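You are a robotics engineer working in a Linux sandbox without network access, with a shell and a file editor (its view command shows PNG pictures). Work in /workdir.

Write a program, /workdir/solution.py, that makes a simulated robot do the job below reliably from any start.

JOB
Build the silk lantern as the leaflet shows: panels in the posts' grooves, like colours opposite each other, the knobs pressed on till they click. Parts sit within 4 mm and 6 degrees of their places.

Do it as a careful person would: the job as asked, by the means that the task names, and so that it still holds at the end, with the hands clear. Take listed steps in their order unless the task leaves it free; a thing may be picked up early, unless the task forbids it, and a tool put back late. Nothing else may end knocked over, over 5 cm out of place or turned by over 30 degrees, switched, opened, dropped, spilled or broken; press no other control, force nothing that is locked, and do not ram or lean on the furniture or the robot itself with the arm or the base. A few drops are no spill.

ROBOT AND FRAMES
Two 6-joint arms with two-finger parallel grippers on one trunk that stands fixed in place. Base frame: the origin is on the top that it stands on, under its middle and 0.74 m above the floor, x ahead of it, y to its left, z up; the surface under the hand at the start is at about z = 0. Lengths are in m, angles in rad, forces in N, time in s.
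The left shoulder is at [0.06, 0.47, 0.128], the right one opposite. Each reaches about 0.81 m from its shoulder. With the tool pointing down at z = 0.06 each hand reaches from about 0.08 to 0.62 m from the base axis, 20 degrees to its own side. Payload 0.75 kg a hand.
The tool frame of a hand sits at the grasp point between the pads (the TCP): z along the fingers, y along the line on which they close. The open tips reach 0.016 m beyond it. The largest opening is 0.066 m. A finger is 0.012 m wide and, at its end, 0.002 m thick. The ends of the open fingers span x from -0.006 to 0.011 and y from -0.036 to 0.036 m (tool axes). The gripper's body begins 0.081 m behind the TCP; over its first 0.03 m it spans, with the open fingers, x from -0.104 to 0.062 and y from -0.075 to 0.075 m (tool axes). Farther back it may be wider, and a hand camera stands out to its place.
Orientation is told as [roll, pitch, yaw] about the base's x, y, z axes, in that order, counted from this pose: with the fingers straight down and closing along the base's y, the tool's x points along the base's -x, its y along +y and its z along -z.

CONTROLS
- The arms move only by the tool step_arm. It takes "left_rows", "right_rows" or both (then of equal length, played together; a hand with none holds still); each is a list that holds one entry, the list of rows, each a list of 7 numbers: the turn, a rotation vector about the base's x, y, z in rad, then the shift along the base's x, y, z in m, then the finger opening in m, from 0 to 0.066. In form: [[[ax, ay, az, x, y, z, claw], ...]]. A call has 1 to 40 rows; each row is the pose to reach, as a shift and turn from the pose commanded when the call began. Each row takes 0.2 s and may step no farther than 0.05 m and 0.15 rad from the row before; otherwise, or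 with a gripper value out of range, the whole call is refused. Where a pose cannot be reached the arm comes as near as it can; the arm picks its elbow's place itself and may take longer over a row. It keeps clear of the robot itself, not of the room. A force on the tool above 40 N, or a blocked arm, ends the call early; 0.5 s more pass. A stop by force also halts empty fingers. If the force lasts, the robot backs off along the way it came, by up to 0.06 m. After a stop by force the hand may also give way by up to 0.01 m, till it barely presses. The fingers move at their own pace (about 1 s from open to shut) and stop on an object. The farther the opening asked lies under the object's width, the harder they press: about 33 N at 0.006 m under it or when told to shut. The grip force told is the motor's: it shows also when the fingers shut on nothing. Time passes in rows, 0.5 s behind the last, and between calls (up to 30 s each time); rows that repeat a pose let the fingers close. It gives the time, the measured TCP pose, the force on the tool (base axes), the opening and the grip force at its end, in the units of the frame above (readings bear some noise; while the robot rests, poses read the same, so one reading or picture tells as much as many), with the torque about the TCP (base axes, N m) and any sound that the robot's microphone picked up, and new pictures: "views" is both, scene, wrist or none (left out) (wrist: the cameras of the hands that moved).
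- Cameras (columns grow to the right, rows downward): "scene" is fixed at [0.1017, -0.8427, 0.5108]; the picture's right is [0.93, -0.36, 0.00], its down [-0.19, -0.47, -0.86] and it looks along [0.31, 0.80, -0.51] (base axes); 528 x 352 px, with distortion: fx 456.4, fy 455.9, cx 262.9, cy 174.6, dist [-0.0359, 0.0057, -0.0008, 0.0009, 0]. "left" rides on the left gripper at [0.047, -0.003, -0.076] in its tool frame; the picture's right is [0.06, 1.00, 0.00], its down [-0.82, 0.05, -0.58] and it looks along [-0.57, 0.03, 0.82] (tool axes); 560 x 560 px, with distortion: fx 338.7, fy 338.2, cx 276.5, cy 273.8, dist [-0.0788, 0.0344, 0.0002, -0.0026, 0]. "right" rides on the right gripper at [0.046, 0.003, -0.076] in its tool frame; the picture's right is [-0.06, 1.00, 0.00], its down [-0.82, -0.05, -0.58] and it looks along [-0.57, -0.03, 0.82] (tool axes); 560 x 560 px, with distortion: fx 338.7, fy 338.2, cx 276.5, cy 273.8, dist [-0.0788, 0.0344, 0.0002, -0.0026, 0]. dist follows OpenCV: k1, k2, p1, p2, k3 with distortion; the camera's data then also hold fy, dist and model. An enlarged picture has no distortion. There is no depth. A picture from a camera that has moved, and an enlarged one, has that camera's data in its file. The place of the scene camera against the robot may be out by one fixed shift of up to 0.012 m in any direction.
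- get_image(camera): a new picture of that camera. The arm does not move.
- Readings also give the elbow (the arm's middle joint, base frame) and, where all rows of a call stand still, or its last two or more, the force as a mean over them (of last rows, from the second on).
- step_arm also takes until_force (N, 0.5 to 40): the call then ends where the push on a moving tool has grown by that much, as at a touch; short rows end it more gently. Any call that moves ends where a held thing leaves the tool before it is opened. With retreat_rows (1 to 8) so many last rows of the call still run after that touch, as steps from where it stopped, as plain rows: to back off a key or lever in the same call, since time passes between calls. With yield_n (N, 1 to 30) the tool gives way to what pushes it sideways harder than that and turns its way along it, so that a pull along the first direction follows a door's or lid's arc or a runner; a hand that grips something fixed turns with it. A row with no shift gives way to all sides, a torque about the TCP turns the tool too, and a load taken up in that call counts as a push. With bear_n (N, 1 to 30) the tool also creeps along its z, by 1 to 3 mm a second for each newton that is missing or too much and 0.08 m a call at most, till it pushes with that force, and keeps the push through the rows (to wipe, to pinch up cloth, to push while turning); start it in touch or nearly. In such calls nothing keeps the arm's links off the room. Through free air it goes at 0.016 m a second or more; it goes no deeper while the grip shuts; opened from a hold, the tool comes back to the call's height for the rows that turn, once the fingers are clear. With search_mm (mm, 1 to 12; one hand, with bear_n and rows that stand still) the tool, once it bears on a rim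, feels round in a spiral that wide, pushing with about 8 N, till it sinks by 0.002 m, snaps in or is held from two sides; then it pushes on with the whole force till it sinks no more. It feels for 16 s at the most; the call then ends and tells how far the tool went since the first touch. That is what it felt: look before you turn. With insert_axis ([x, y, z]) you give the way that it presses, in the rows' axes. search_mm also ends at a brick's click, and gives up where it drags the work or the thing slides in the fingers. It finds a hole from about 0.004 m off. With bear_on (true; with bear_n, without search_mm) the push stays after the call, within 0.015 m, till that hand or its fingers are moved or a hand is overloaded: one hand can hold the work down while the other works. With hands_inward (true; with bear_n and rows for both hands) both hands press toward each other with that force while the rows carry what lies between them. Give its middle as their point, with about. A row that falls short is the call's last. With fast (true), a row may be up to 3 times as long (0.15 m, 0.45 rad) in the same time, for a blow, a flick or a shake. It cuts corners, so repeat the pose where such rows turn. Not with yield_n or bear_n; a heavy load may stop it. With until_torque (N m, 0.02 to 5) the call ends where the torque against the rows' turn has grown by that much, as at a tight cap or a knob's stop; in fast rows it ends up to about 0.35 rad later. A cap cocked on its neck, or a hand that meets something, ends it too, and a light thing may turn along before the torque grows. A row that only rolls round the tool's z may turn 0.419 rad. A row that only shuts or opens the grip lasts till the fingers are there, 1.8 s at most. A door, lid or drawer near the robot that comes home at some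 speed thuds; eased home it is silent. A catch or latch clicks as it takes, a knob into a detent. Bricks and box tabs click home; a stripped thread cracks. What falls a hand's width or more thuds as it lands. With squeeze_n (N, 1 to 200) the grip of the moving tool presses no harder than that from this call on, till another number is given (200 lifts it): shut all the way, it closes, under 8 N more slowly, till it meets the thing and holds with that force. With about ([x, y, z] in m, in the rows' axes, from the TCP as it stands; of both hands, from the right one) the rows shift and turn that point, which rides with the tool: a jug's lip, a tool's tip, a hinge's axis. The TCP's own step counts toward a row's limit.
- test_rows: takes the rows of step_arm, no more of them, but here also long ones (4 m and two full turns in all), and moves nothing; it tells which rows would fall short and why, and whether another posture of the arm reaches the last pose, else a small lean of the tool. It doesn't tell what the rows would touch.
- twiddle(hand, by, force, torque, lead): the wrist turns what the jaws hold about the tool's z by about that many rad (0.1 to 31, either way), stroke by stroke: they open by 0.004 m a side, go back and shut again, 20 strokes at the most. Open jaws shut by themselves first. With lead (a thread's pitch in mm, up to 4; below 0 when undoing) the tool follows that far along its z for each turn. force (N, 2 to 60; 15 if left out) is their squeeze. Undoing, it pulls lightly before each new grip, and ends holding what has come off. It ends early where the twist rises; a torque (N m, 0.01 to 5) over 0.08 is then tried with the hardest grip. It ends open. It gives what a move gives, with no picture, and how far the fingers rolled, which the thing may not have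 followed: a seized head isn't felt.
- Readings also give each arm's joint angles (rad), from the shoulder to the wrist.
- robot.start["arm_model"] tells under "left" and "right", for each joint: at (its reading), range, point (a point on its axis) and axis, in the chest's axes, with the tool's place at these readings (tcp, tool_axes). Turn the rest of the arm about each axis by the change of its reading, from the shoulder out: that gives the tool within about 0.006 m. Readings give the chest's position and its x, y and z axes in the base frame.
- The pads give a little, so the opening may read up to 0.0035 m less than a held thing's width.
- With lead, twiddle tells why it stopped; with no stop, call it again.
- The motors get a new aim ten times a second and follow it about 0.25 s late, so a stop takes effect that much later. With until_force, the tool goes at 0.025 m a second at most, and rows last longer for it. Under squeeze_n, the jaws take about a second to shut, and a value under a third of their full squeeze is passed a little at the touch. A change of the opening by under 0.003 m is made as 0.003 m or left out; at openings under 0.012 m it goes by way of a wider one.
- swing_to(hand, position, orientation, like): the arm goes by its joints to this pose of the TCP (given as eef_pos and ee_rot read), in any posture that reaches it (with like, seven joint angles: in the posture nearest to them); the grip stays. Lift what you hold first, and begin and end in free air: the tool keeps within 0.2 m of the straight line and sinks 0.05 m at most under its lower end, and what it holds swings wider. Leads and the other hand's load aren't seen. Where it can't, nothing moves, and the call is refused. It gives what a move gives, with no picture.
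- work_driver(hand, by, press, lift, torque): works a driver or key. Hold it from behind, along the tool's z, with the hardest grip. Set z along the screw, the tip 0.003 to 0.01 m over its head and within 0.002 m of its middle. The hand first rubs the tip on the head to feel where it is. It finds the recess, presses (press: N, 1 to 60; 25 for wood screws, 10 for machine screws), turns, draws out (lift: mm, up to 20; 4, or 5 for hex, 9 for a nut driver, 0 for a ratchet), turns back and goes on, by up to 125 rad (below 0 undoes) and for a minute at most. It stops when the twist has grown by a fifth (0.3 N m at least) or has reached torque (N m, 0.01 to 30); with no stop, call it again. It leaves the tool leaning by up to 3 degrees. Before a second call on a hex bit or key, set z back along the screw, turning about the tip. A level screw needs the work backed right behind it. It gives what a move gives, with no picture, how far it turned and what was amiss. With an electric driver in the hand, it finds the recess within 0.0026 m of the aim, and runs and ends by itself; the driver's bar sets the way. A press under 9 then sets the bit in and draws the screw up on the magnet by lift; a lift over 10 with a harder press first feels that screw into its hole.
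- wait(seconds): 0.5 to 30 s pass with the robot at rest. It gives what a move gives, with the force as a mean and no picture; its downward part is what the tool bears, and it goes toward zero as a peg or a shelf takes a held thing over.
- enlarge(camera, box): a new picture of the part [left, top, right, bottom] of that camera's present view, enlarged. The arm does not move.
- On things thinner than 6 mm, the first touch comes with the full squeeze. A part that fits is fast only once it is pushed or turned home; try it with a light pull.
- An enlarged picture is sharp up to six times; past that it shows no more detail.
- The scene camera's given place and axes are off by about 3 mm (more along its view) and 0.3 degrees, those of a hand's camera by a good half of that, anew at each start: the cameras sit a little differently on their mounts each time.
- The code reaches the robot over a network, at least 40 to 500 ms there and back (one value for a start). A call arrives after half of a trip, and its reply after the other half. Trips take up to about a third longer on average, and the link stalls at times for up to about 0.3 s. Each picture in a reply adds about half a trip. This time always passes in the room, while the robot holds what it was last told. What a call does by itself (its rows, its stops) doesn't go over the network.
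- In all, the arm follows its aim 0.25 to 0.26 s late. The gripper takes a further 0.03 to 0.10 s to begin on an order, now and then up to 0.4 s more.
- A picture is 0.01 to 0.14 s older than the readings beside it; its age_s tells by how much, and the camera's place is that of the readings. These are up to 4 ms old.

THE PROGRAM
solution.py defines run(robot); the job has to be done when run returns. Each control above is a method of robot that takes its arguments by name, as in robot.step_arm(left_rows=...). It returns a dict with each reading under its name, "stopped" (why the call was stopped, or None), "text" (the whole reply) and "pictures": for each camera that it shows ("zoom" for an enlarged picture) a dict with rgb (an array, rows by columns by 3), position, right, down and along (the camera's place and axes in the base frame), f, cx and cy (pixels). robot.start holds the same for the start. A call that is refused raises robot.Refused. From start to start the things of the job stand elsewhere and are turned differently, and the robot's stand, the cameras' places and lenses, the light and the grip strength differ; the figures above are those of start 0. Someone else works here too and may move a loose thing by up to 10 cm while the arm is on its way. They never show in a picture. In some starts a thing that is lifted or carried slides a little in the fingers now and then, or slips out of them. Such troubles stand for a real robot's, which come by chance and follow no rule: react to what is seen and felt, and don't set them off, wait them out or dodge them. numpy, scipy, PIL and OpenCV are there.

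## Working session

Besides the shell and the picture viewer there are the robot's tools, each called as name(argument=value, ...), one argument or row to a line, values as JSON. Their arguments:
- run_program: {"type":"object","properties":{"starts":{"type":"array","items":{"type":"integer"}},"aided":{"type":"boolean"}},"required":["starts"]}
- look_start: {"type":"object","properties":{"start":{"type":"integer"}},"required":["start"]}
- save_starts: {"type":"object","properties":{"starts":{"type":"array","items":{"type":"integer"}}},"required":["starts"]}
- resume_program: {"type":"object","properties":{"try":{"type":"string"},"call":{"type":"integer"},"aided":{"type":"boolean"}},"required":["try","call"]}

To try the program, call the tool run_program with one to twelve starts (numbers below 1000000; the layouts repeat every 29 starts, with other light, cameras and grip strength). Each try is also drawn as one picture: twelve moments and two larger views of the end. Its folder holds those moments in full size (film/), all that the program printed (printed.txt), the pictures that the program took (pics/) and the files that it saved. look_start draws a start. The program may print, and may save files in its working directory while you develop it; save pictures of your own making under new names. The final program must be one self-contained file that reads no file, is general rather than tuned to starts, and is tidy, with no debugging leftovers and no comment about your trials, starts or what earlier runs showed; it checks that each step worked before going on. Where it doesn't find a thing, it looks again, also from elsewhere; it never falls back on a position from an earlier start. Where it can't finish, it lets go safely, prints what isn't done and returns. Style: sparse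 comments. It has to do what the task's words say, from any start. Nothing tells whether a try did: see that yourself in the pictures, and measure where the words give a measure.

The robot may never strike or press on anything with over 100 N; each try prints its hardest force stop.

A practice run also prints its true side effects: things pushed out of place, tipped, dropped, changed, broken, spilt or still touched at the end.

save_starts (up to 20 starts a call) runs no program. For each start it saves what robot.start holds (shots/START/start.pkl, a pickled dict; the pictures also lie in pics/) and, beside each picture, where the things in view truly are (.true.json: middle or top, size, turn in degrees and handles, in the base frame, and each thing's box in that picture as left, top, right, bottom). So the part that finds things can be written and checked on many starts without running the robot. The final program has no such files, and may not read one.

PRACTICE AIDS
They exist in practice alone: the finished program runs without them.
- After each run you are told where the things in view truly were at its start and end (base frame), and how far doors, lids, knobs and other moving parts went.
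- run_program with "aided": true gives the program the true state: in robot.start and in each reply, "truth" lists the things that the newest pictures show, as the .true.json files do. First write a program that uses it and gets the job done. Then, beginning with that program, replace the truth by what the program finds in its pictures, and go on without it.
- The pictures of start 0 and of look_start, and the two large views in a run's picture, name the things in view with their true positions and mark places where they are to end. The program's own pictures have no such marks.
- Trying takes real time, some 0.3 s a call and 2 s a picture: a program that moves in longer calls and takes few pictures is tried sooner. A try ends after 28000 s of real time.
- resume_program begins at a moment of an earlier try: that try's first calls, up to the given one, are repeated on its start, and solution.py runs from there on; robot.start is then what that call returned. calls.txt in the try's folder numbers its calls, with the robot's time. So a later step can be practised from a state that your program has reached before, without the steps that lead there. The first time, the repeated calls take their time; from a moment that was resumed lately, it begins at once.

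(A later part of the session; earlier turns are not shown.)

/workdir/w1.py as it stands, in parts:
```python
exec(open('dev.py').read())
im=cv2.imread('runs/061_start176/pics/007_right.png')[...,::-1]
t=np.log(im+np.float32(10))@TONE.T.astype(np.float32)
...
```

View /workdir/runs/068_start198/film.png

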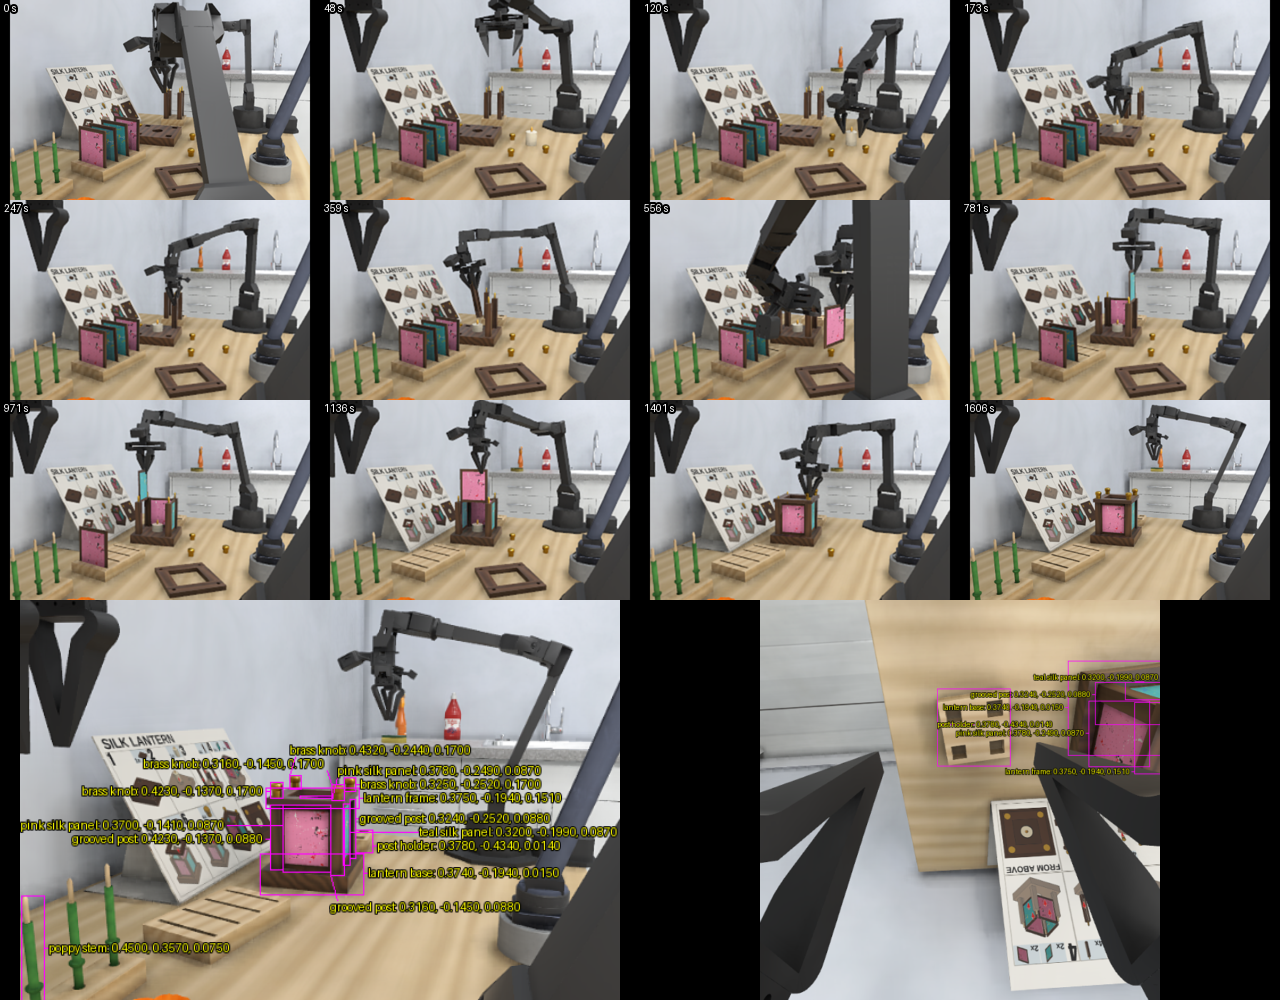

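run_program(
  starts=[200,201,202,203,204,205],
)

```text
start 200: the program ran to its end; ended at 1484 s after 708 calls; force stops 0; side effects: none; picture: runs/069_start200/film.png
truly, at the start (base frame, m): lantern base middle [0.304, -0.181, 0.015], turned -82.0 degrees; battery candle middle [0.371, -0.484, 0.033], turned 50.0 degrees; grooved post middle [0.405, -0.321, 0.088], turned -92.0 degrees; grooved post middle [0.403, -0.381, 0.088], turned -2.0 degrees; grooved post middle [0.463, -0.383, 0.088], turned -92.0 degrees; grooved post middle [0.465, -0.323, 0.088], turned 178.0 degrees; pink silk panel middle [0.407, 0.1, 0.065], turned -5.0 degrees; teal silk panel middle [0.404, 0.059, 0.065], turned -5.0 degrees; pink silk panel middle [0.396, -0.038, 0.065], turned -5.0 degrees; teal silk panel middle [0.4, 0.013, 0.065], turned -5.0 degrees; lantern frame middle [0.191, 0.074, 0.006], turned -59.0 degrees; brass knob middle [0.33, -0.311, 0.013], turned 146.0 degrees; brass knob middle [0.236, -0.358, 0.013], turned -7.0 degrees; brass knob middle [0.493, -0.175, 0.013], turned 54.0 degrees; brass knob middle [0.477, -0.094, 0.013], turned 123.0 degrees; panel holder middle [0.402, 0.033, 0.014], turned -95.0 degrees
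truly, at the end (base frame, m): lantern base middle [0.305, -0.181, 0.015], turned -82.0 degrees; battery candle middle [0.305, -0.18, 0.041], turned 114.0 degrees; grooved post middle [0.244, -0.135, 0.088], turned -82.0 degrees; grooved post middle [0.259, -0.242, 0.088], turned 8.0 degrees; grooved post middle [0.351, -0.119, 0.088], turned -172.0 degrees; grooved post middle [0.366, -0.227, 0.088], turned 98.0 degrees; pink silk panel middle [0.297, -0.128, 0.087], turned -172.0 degrees; teal silk panel middle [0.358, -0.173, 0.087], turned -82.0 degrees; pink silk panel middle [0.312, -0.235, 0.087], turned 8.0 degrees; teal silk panel middle [0.251, -0.188, 0.087], turned -81.0 degrees; lantern frame middle [0.305, -0.18, 0.151], turned -82.0 degrees; brass knob middle [0.244, -0.135, 0.17], turned -56.0 degrees; brass knob middle [0.259, -0.242, 0.17], turned 15.0 degrees; brass knob middle [0.366, -0.227, 0.17], turned 31.0 degrees; brass knob middle [0.351, -0.119, 0.17], turned 143.0 degrees; leaf collar middle [0.26, 0.435, 0.011], turned -60.0 degrees
Setback: the candle is not in its place

start 201: the program ran to its end; ended at 1850 s after 815 calls; force stops 0; side effects: none; picture: runs/069_start201/film.png
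truly, at the start (base frame, m): lantern base middle [0.257, -0.177, 0.015], turned 64.0 degrees; battery candle middle [0.449, -0.237, 0.033], turned -3.0 degrees; grooved post middle [0.451, -0.366, 0.088], turned -107.0 degrees; grooved post middle [0.434, -0.423, 0.088], turned -17.0 degrees; grooved post middle [0.491, -0.441, 0.088], turned -107.0 degrees; grooved post middle [0.509, -0.384, 0.088], turned 163.0 degrees; pink silk panel middle [0.429, 0.162, 0.065], turned -2.0 degrees; teal silk panel middle [0.427, 0.12, 0.065], turned -2.0 degrees; pink silk panel middle [0.424, 0.024, 0.065], turned -2.0 degrees; teal silk panel middle [0.425, 0.074, 0.065], turned -2.0 degrees; lantern frame middle [0.144, 0.018, 0.006], turned 95.0 degrees; brass knob middle [0.181, -0.371, 0.013], turned 49.0 degrees; brass knob middle [0.126, -0.346, 0.013], turned -104.0 degrees; brass knob middle [0.656, -0.437, 0.013], turned -174.0 degrees; brass knob middle [0.246, -0.344, 0.013], turned -125.0 degrees; poppy stem middle [0.5, 0.357, 0.075], turned -90.0 degrees
truly, at the end (base frame, m): lantern base middle [0.257, -0.177, 0.015], turned 64.0 degrees; battery candle middle [0.257, -0.177, 0.041], turned 27.0 degrees; grooved post middle [0.184, -0.202, 0.088], turned -25.0 degrees; grooved post middle [0.282, -0.25, 0.088], turned 64.0 degrees; grooved post middle [0.232, -0.105, 0.088], turned -116.0 degrees; grooved post middle [0.33, -0.152, 0.088], turned 154.0 degrees; pink silk panel middle [0.305, -0.2, 0.087], turned -116.0 degrees; teal silk panel middle [0.28, -0.128, 0.087], turned 154.0 degrees; pink silk panel middle [0.208, -0.153, 0.087], turned -116.0 degrees; teal silk panel middle [0.234, -0.226, 0.087], turned 154.0 degrees; lantern frame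 middle [0.257, -0.177, 0.151], turned 64.0 degrees; brass knob middle [0.184, -0.202, 0.17], turned 69.0 degrees; brass knob middle [0.232, -0.105, 0.17], turned -129.0 degrees; brass knob middle [0.33, -0.152, 0.17], turned -123.0 degrees; brass knob middle [0.282, -0.25, 0.17], turned -59.0 degrees; leaf collar middle [0.26, 0.435, 0.011], turned -60.0 degrees
Setback: the panel slipped out of the hand
Setback: the frame slipped out of the hand

start 202: the program ran to its end; ended at 1598 s after 711 calls; force stops 0; side effects: none; picture: runs/069_start202/film.png
truly, at the start (base frame, m): lantern base middle [0.415, -0.232, 0.015], turned -171.0 degrees; battery candle middle [0.593, -0.509, 0.033], turned 42.0 degrees; grooved post middle [0.432, -0.403, 0.088], turned -93.0 degrees; grooved post middle [0.43, -0.463, 0.088], turned -3.0 degrees; grooved post middle [0.489, -0.466, 0.088], turned -93.0 degrees; grooved post middle [0.492, -0.406, 0.088], turned 177.0 degrees; pink silk panel middle [0.492, 0.131, 0.065], turned -36.0 degrees; teal silk panel middle [0.467, 0.097, 0.065], turned -36.0 degrees; pink silk panel middle [0.41, 0.02, 0.065], turned -36.0 degrees; teal silk panel middle [0.44, 0.06, 0.065], turned -36.0 degrees; lantern frame middle [0.206, -0.111, 0.006], turned 70.0 degrees; brass knob middle [0.332, -0.436, 0.013], turned -16.0 degrees; brass knob middle [0.299, -0.292, 0.013], turned -94.0 degrees; brass knob middle [0.212, -0.472, 0.013], turned -8.0 degrees; brass knob middle [0.333, -0.392, 0.013], turned 144.0 degrees; panel holder middle [0.452, 0.077, 0.014], turned -126.0 degrees
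truly, at the end (base frame, m): lantern base middle [0.415, -0.232, 0.015], turned -171.0 degrees; battery candle middle [0.415, -0.231, 0.041], turned 80.0 degrees; grooved post middle [0.353, -0.188, 0.088], turned -81.0 degrees; grooved post middle [0.371, -0.294, 0.088], turned 9.0 degrees; grooved post middle [0.46, -0.17, 0.088], turned -171.0 degrees; grooved post middle [0.477, -0.277, 0.088], turned 99.0 degrees; pink silk panel middle [0.406, -0.179, 0.087], turned -171.0 degrees; teal silk panel middle [0.468, -0.224, 0.087], turned -81.0 degrees; pink silk panel middle [0.423, -0.286, 0.087], turned -171.0 degrees; teal silk panel middle [0.362, -0.241, 0.087], turned -81.0 degrees; lantern frame middle [0.415, -0.233, 0.151], turned 9.0 degrees; brass knob middle [0.353, -0.188, 0.17], turned 25.0 degrees; brass knob middle [0.46, -0.17, 0.17], turned -9.0 degrees; brass knob middle [0.37, -0.295, 0.17], turned 17.0 degrees; brass knob middle [0.477, -0.277, 0.17], turned 141.0 degrees; leaf collar middle [0.26, 0.435, 0.011], turned -60.0 degrees

start 203: the program ran to its end; ended at 1200 s after 650 calls; force stops 0; side effects: none; picture: runs/069_start203/film.png
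truly, at the start (base frame, m): lantern base middle [0.374, -0.209, 0.015], turned 87.0 degrees; battery candle middle [0.228, -0.137, 0.033], turned 66.0 degrees; grooved post middle [0.427, -0.346, 0.088], turned -93.0 degrees; grooved post middle [0.424, -0.406, 0.088], turned -3.0 degrees; grooved post middle [0.484, -0.41, 0.088], turned -93.0 degrees; grooved post middle [0.487, -0.35, 0.088], turned 177.0 degrees; pink silk panel middle [0.394, 0.072, 0.065], turned 12.0 degrees; teal silk panel middle [0.403, 0.031, 0.065], turned 12.0 degrees; pink silk panel middle [0.423, -0.063, 0.065], turned 12.0 degrees; teal silk panel middle [0.413, -0.014, 0.065], turned 12.0 degrees; lantern frame middle [0.194, 0.014, 0.006], turned -13.0 degrees; brass knob middle [0.219, -0.351, 0.013], turned -90.0 degrees; brass knob middle [0.543, -0.377, 0.013], turned 51.0 degrees; brass knob middle [0.501, -0.211, 0.013], turned 52.0 degrees; brass knob middle [0.085, -0.22, 0.013], turned 33.0 degrees; panel holder middle [0.408, 0.006, 0.014], turned -78.0 degrees
truly, at the end (base frame, m): lantern base middle [0.375, -0.209, 0.015], turned 87.0 degrees; battery candle middle [0.375, -0.208, 0.041], turned 46.0 degrees; grooved post middle [0.324, -0.151, 0.088], turned -93.0 degrees; grooved post middle [0.317, -0.26, 0.088], turned -3.0 degrees; grooved post middle [0.432, -0.158, 0.088], turned 177.0 degrees; grooved post middle [0.426, -0.266, 0.088], turned 86.0 degrees; pink silk panel middle [0.378, -0.155, 0.087], turned 177.0 degrees; teal silk panel middle [0.429, -0.212, 0.087], turned -93.0 degrees; pink silk panel middle [0.372, -0.263, 0.087], turned -3.0 degrees; teal silk panel middle [0.321, -0.206, 0.087], turned 87.0 degrees; lantern frame middle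 [0.375, -0.209, 0.151], turned -94.0 degrees; brass knob middle [0.317, -0.26, 0.17], turned -62.0 degrees; brass knob middle [0.433, -0.157, 0.17], turned 90.0 degrees; brass knob middle [0.426, -0.266, 0.17], turned -10.0 degrees; brass knob middle [0.324, -0.151, 0.17], turned 0.0 degrees; leaf collar middle [0.26, 0.435, 0.011], turned -60.0 degrees

start 204: the program ran to its end; ended at 1364 s after 748 calls; force stops 0; side effects: none; picture: runs/069_start204/film.png
truly, at the start (base frame, m): lantern base middle [0.301, -0.208, 0.015], turned -2.0 degrees; battery candle middle [0.157, -0.326, 0.033], turned 5.0 degrees; grooved post middle [0.371, -0.395, 0.088], turned -92.0 degrees; grooved post middle [0.369, -0.455, 0.088], turned -2.0 degrees; grooved post middle [0.429, -0.457, 0.088], turned -92.0 degrees; grooved post middle [0.431, -0.397, 0.088], turned 178.0 degrees; pink silk panel middle [0.491, 0.101, 0.065], turned -7.0 degrees; teal silk panel middle [0.486, 0.06, 0.065], turned -7.0 degrees; pink silk panel middle [0.475, -0.036, 0.065], turned -7.0 degrees; teal silk panel middle [0.481, 0.014, 0.065], turned -7.0 degrees; lantern frame middle [0.235, 0.023, 0.006], turned -75.0 degrees; brass knob middle [0.175, -0.209, 0.013], turned 87.0 degrees; brass knob middle [0.13, -0.228, 0.013], turned 12.0 degrees; brass knob middle [0.498, -0.336, 0.013], turned 57.0 degrees; brass knob middle [0.537, -0.447, 0.013], turned -48.0 degrees; poppy stem middle [0.5, 0.357, 0.075], turned -90.0 degrees
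truly, at the end (base frame, m): lantern base middle [0.301, -0.208, 0.015], turned -2.0 degrees; battery candle middle [0.301, -0.208, 0.041], turned -3.0 degrees; grooved post middle [0.249, -0.152, 0.088], turned -92.0 degrees; grooved post middle [0.245, -0.26, 0.088], turned -2.0 degrees; grooved post middle [0.353, -0.263, 0.088], turned 88.0 degrees; grooved post middle [0.357, -0.155, 0.088], turned 178.0 degrees; pink silk panel middle [0.355, -0.209, 0.087], turned -91.0 degrees; teal silk panel middle [0.303, -0.153, 0.087], turned 178.0 degrees; pink silk panel middle [0.247, -0.205, 0.087], turned -92.0 degrees; teal silk panel middle [0.3, -0.262, 0.087], turned 178.0 degrees; lantern frame middle [0.301, -0.207, 0.151], turned -92.0 degrees; brass knob middle [0.353, -0.263, 0.17], turned -64.0 degrees; brass knob middle [0.245, -0.26, 0.17], turned -18.0 degrees; brass knob middle [0.249, -0.152, 0.17], turned 71.0 degrees; brass knob middle [0.357, -0.155, 0.17], turned -1.0 degrees; leaf collar middle [0.26, 0.435, 0.011], turned -60.0 degrees
Setback: the post slipped out of the hand

start 205: the program ran to its end; ended at 4288 s after 1543 calls; force stops 0; side effects: none; picture: runs/069_start205/film.png
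truly, at the start (base frame, m): lantern base middle [0.306, -0.209, 0.015], turned -83.0 degrees; battery candle middle [0.109, -0.249, 0.033], turned -88.0 degrees; grooved post middle [0.439, -0.293, 0.088], turned -92.0 degrees; grooved post middle [0.437, -0.353, 0.088], turned -2.0 degrees; grooved post middle [0.497, -0.356, 0.088], turned -92.0 degrees; grooved post middle [0.499, -0.296, 0.088], turned 178.0 degrees; pink silk panel middle [0.439, 0.058, 0.065], turned -2.0 degrees; teal silk panel middle [0.437, 0.017, 0.065], turned -2.0 degrees; pink silk panel middle [0.434, -0.079, 0.065], turned -2.0 degrees; teal silk panel middle [0.436, -0.029, 0.065], turned -2.0 degrees; lantern frame middle [0.173, 0.078, 0.006], turned -85.0 degrees; brass knob middle [0.207, -0.366, 0.013], turned 147.0 degrees; brass knob middle [0.461, -0.181, 0.013], turned -110.0 degrees; brass knob middle [0.298, -0.361, 0.013], turned 35.0 degrees; brass knob middle [0.167, -0.192, 0.013], turned -144.0 degrees; panel holder middle [0.436, -0.008, 0.014], turned -92.0 degrees
truly, at the end (base frame, m): lantern base middle [0.306, -0.208, 0.015], turned -83.0 degrees; grooved post middle [0.246, -0.161, 0.088], turned -83.0 degrees; grooved post middle [0.258, -0.268, 0.088], turned 6.0 degrees; grooved post middle [0.353, -0.149, 0.088], turned -173.0 degrees; grooved post middle [0.366, -0.256, 0.088], turned 96.0 degrees; pink silk panel middle [0.3, -0.155, 0.087], turned -173.0 degrees; teal silk panel middle [0.359, -0.203, 0.087], turned -84.0 degrees; pink silk panel middle [0.312, -0.263, 0.087], turned 6.0 degrees; teal silk panel middle [0.252, -0.215, 0.087], turned 96.0 degrees; lantern frame middle [0.306, -0.209, 0.151], turned -84.0 degrees; brass knob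 middle [0.258, -0.268, 0.17], turned -176.0 degrees; brass knob middle [0.246, -0.161, 0.17], turned -56.0 degrees; brass knob middle [0.158, -0.045, 0.01], turned 180.0 degrees; brass knob middle [0.366, -0.256, 0.17], turned 71.0 degrees; leaf collar middle [0.26, 0.435, 0.011], turned -60.0 degrees; leaf collar middle [0.255, 0.55, 0.011], turned -108.0 degrees
Setback: the frame slipped out of the hand
Setback: the knob slipped out of the hand
Setback: the knob slipped out of the hand
Setback: cannot stand the knob up
Setback: cannot stand the knob up
Setback: cannot stand the knob up
Setback: cannot stand the knob up
Setback: cannot stand the knob up
Setback: cannot stand the knob up
Setback: cannot stand the knob up
Setback: cannot stand the knob up
Setback: cannot stand the knob up
Setback: the knob slipped out of the hand
Setback: no free way for the right arm
Setback: no free way for the right arm
Stopped: gave up after too many setbacks. Not in place: knob.
```

View /workdir/runs/069_start205/film.png

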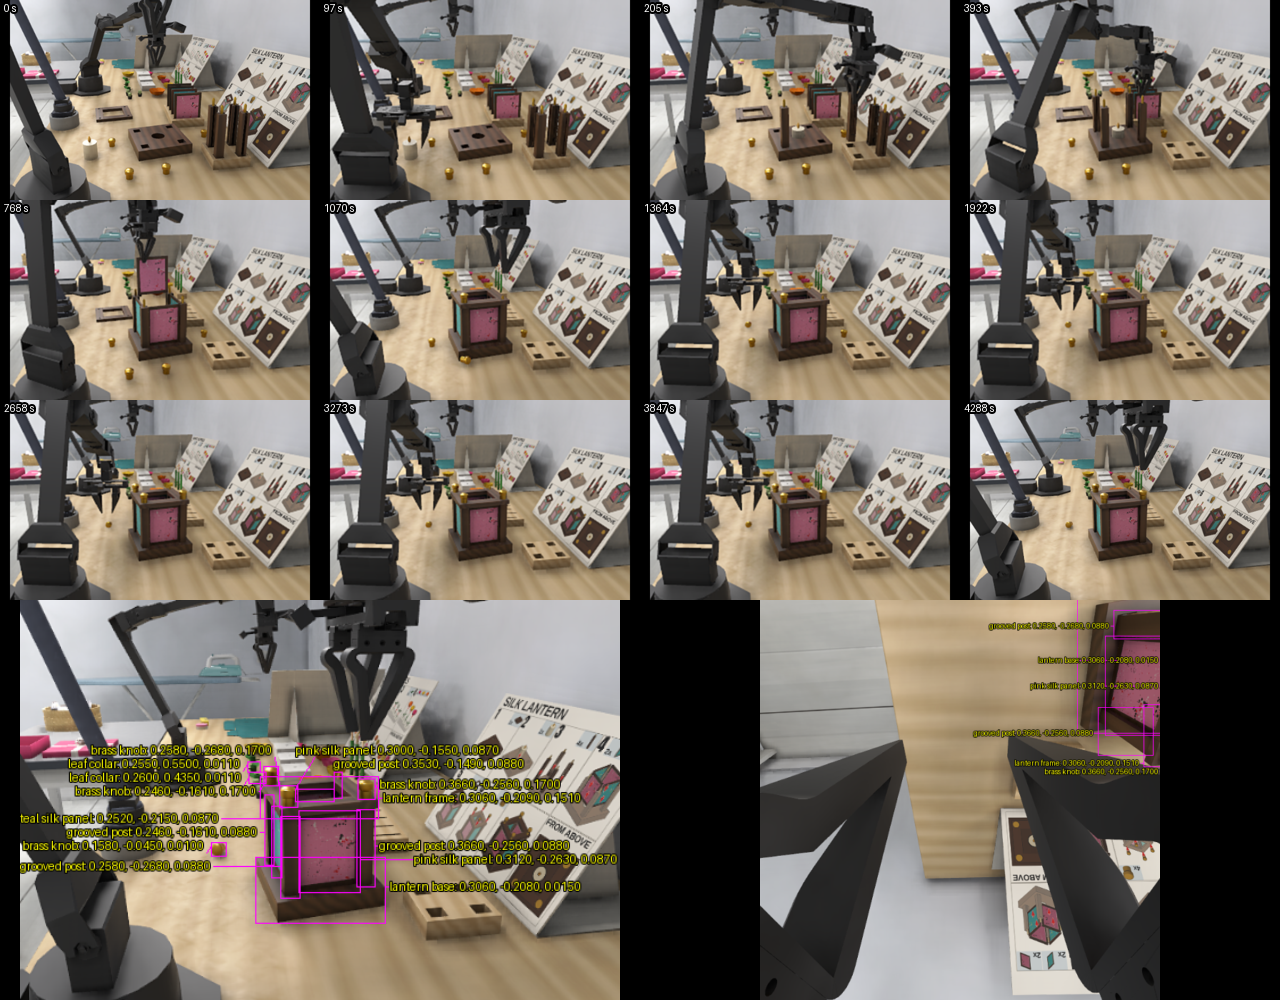

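```bash
cd /workdir && ls runs/069_start205/pics | grep png | sort -n | awk -F_ '$1>640' | sed 's/_right.png/r/; s/_left.png/l/; s/_zoom.png/z/' | tr '\n' ' '; tail -3 runs/069_start205/calls.txt
```

```text
650r 654r 656r 669r 671r 673r 677r 679r 687r 693r 695r 703r 711r 713r 715r 717r 719r 723r 725r 734r 742r 744r 750r 757r 759r 765r 773r 775r 782r 790r 792r 798r 808r 810r 816r 825r 827r 833r 840r 842r 849r 857r 859r 865r 873r 875r 881r 891r 893r 901r 909r 911r 919r 926r 928r 934r 943r 945r 951r 959r 961r 968r 979r 981r 989r 996r 998r 1006r 1014r 1016r 1022r 1029r 1031r 1037r 1044r 1046r 1055r 1064r 1066r 1074r 1076r 1077z 1079r 1080z 1087r 1097r 1099r 1101r 1109r 1112r 1113z 1115r 1116z 1120r 1131r 1134r 1136r 1142r 1149r 1151r 1157r 1165r 1167r 1174r 1181r 1183r 1189r 1197r 1199r 1206r 1216r 1218r 1224r 1231r 1233r 1239r 1247r 1249r 1255r 1262r 1264r 1271r 1278r 1280r 1286r 1297r 1299r 1306r 1313r 1315r 1321r 1330r 1332r 1338r 1345r 1347r 1354r 1362r 1364r 1370r 1381r 1383r 1389r 1396r 1398r 1405r 1412r 1414r 1420r 1427r 1429r 1436r 1443r 1445r 1451r 1461r 1463r 1470r 1478r 1480r 1487r 1495r 1497r 1503r 1510r 1512r 1520r 1527r 1529r 1536r 1546r 1548r 1554r 1563r 1565r 1571r 1578r 1580r 1586r 1593r 1595r 1601r 1610l 1613r 1615r 1617r 1541 4258.7 s step_arm
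1542 4259.8 s wait
1543 4288.3 s step_arm
```

```bash
cd /workdir && rm -f v/a.png && P=runs/069_start205/pics; python mont.py v/a.png 6 290 $(for i in 693 695 703 717 723 725 734 742 744 750 757 759 765 773 775 782 1593 1601; do echo $P/${i}_right.png; done); sed -n '/^class Spot/,/^def hardest_panel/p' src/p5_grasps.py | head -170; sed -n '/def bare_spots/,/def set_aside/p' src/p6_job.py; grep -n "^LYING" -A3 src/*.py
```

```text
class Spot:
    """A bare place on the table."""

    def __init__(self, T, turns):
        self.T, self.turns = T, [pose(R=rot_z(2 * np.pi * k / turns)) for k in range(turns)]

    def pose(self):
        return self.T

    def depth(self):
        return 0.01


def lantern_seats(base):
    turns = [rot_z(k * np.pi / 2) for k in range(4)]
    posts = [Seat(base, 'post', pose(c + Z * SOCKET_FLOOR, R)) for c, R in zip(CORNERS, turns)]
    panels = [Seat(base, 'panel', pose(R @ (0, -PITCH, BASE_TOP), R), (posts[k], posts[k - 3])) for k, R in enumerate(turns)]
    for k, seat in enumerate(panels):
        seat.opposite = panels[k - 2]
    knobs = [Seat(base, 'knob', pose(c + Z * (POST_TOP + FRAME_H)), (post,)) for c, post in zip(CORNERS, posts)]
    return [Seat(base, 'candle', pose(Z * SOCKET_FLOOR)), *posts, *panels, Seat(base, 'frame', pose(Z * POST_TOP), posts), *knobs]


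class Reach:
    """Judges strokes of a hand, upright or along the tool, remembering what it has worked out."""

    def __init__(self, arm, ignore=(), upright=True):
        self.arm, self.ignore, self.upright, self.strains, self.rooms = arm, ignore, upright, {}, {}

    def away(self, T):
        return Z if self.upright else -T[:3, 2]

    def strain(self, T, height):
        key = (T.round(3) + 0.0).tobytes(), height
        if key not in self.strains:
            low = self.arm.strain(T) if apply(T, self.arm.palm.shape.cloud)[:, 2].min() > 0 else np.inf
            self.strains[key] = max(low, self.arm.strain(shifted(T, self.away(T) * height))) if low < np.inf else low
        return self.strains[key]

    def free(self, T, height, opening, part, need=None):
        key = (T.round(3) + 0.0).tobytes(), height
        if key not in self.rooms:
            qs = self.arm.line(T, shifted(T, self.away(T) * height))
            self.rooms[key] = -1 if qs is None else self.arm.clearance(qs, [part, *self.ignore], opening, floor=-3 * MM).min()
        return self.rooms[key] > (need or (2 if part.name == 'frame' else 3) * MM)

    def can_take(self, part, T, limit):
        """Whether a part at T could be picked up at a cost under the limit."""
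        kind = KINDS[part.name]
        return any(cost < limit and cost + self.strain(T @ G, kind.lift) < limit and self.free(T @ G, kind.lift, kind.open, part)
                   for G, cost in grasps(part.name))


def placings(reach, G, seats):
    """For a grasp: (strain, seat, turn of the part in it, the tool's pose there), for each way that is in reach."""
    for seat, T in seats:
        for turn in seat.turns:
            tool = T @ turn @ G
            strain = reach.strain(tool, seat.depth() + HOVER)
            if strain < np.inf:
                yield strain, seat, turn, tool


def plans(arm, part, seats, T=None, limit=np.inf, ways=None):
    """Each (grasp, seat, turn) that takes a part from T to a seat, best first; without T, from anywhere."""
    kind, reach, options, given = KINDS[part.name], Reach(arm), [], set()
    seats = [(seat, seat.pose()) for seat in seats]
    for G, cost in ways or grasps(part.name):
        if T is not None:
            cost += reach.strain(T @ G, kind.lift)
        if cost < limit:
            options += [(cost + strain, G, *rest) for strain, *rest in placings(reach, G, seats)]
    for cost, G, seat, turn, tool in sorted(options, key=lambda option: option[0]):
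        if cost < limit and id(G) not in given and (T is None or reach.free(T @ G, kind.lift, kind.open, part)) \
                and reach.free(tool, seat.depth() + HOVER, kind.width + 10 * MM, part, 1.5 * MM):
            given.add(id(G))
            yield G, seat, turn


def best_plan(arm, part, seats, limit=np.inf, ways=None):
    """The best plan for a part that rests or is in this hand, or None."""
    if arm.held is part:
        return next(plans(arm, part, seats, None, limit, [(inv(part.T), 0)]), None)
    return next(plans(arm, part, seats, part.pose(), limit, ways), None)


def apart(arm, own, G):
    """Whether a hand can come in for the grasp G on a panel that another has by its own."""
    stroke, opening = np.array([G @ pose(-Z * z) for z in (0, 0.03, 0.06)]), KINDS['panel'].open
    return all(gaps(shape, stroke @ T, arm.hand(own, opening)).min() > 0.022 for shape, T in arm.hand(pose(), opening))


def holds(arm, part):
    """The (grasp, cost) by which a hand has a panel, or could take it to pass it on."""
    if arm.held is part:
        return [(inv(part.T), 0)]
    kind, reach, T = KINDS['panel'], Reach(arm), part.pose()
    ways = [(G, cost + reach.strain(T @ G, kind.lift)) for G, cost in (*side_grasps(), *corner_grasps())]
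    ways.sort(key=lambda way: way[1])
    return list(itertools.islice(((G, cost) for G, cost in ways
                                  if cost < np.inf and reach.free(T @ G, kind.lift, kind.open, part)), 20))


def meeting(giver, taker, part, wanted):
    """Where a hand can hold a panel out for one of the wanted grasps: (its own grasp, its joint angles there, that one)."""
    kind, yours, mine = KINDS['panel'], Reach(taker, upright=False), holds(giver, part)
    others = giver.world.obstacles(but=[part])
    for limit, sway in ((2, 0), (3, 0.4), (4, 2), (6, 2)):
        places = np.array([pose(middle, rot_of(RNG.normal(size=3) * sway) @ rot_z(RNG.uniform(0, 7))) @ pose(-Z * PANEL_H / 2)
                           for middle in RNG.uniform((0.17, -0.13, 0.11), (0.43, 0.13, 0.32), (2500, 3))])
        places = places[gaps(part.shape, places, others) > 0.035]
        for G in wanted:
            pairs = [(cost + yours.strain(H @ G, 0.045) + giver.strain(H @ own) + 2 * H[2, 3], own, H)
                     for own, cost in mine if apart(giver, own, G) for H in places if yours.strain(H @ G, 0.045) < limit]
            for cost, own, H in sorted(pairs, key=lambda pair: pair[0])[:150]:
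                if cost > limit or not yours.free(H @ G, 0.06, kind.open, part, 0.016):
                    continue
                q = giver.tool.joints_for(H @ own, 0.03)
                if q is not None and giver.clearance([q], load=(part, inv(own)), floor=0.03)[0] > 0.03:
                    with giver.imagine(q, kind.width):
                        if Reach(taker, upright=False).free(H @ G, 0.06, kind.open, part, 0.014):
                            return own, q, G
    return None


def hardest_panel(arm, seats, shift):
    def bare_spots(self, part, lying=False):
        """Places on the table from which the right hand takes a part with ease; a lying one points to its shoulder."""
        disc = cv2.circle(np.zeros((29, 29), np.float32), (14, 14), 14, 1, -1)
        places = Plan(self.views, (0.08, -0.54), (0.48, 0.14)).search([(TABLE, 0.0, disc / disc.sum())], count=70, apart=0.035)
        places = [T for score, T in places if score > 0.6]
        if lying:
            places = [T @ pose(R=rot_z(np.arctan2(y, x) + swing)) @ LYING[part.name] for T in places for swing in (0, -0.6, 0.6)
                      for x, y, _ in [self.right.chain.shoulder - T[:3, 3]]]
        places = np.array(places).reshape(-1, 4, 4)
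        others = self.world.obstacles(but=[part])
        with self.foresight(part) as reach:
            return [Spot(T, 4 if lying and part.name == 'post' else 12) for T in places[gaps(part.shape, places, others) > 0.03]
                    if reach.can_take(part, T, 8 if lying else 0.2)]

    def set_aside(self, part, spots=None, ways=None):
src/p4_scene.py:15:LYING = {'candle': pose((-0.024, 0, 0.019), rot_y(90 * DEG)), 'knob': pose((-0.012, 0, 0.0082), rot_y(81.6 * DEG)),
src/p4_scene.py-16-         'post': pose((-0.068, 0, 0.01), rot_y(90 * DEG)), 'panel': pose((0, 0.057, 0.0025), rot_x(90 * DEG))}
src/p4_scene.py-17-
src/p4_scene.py-18-
```

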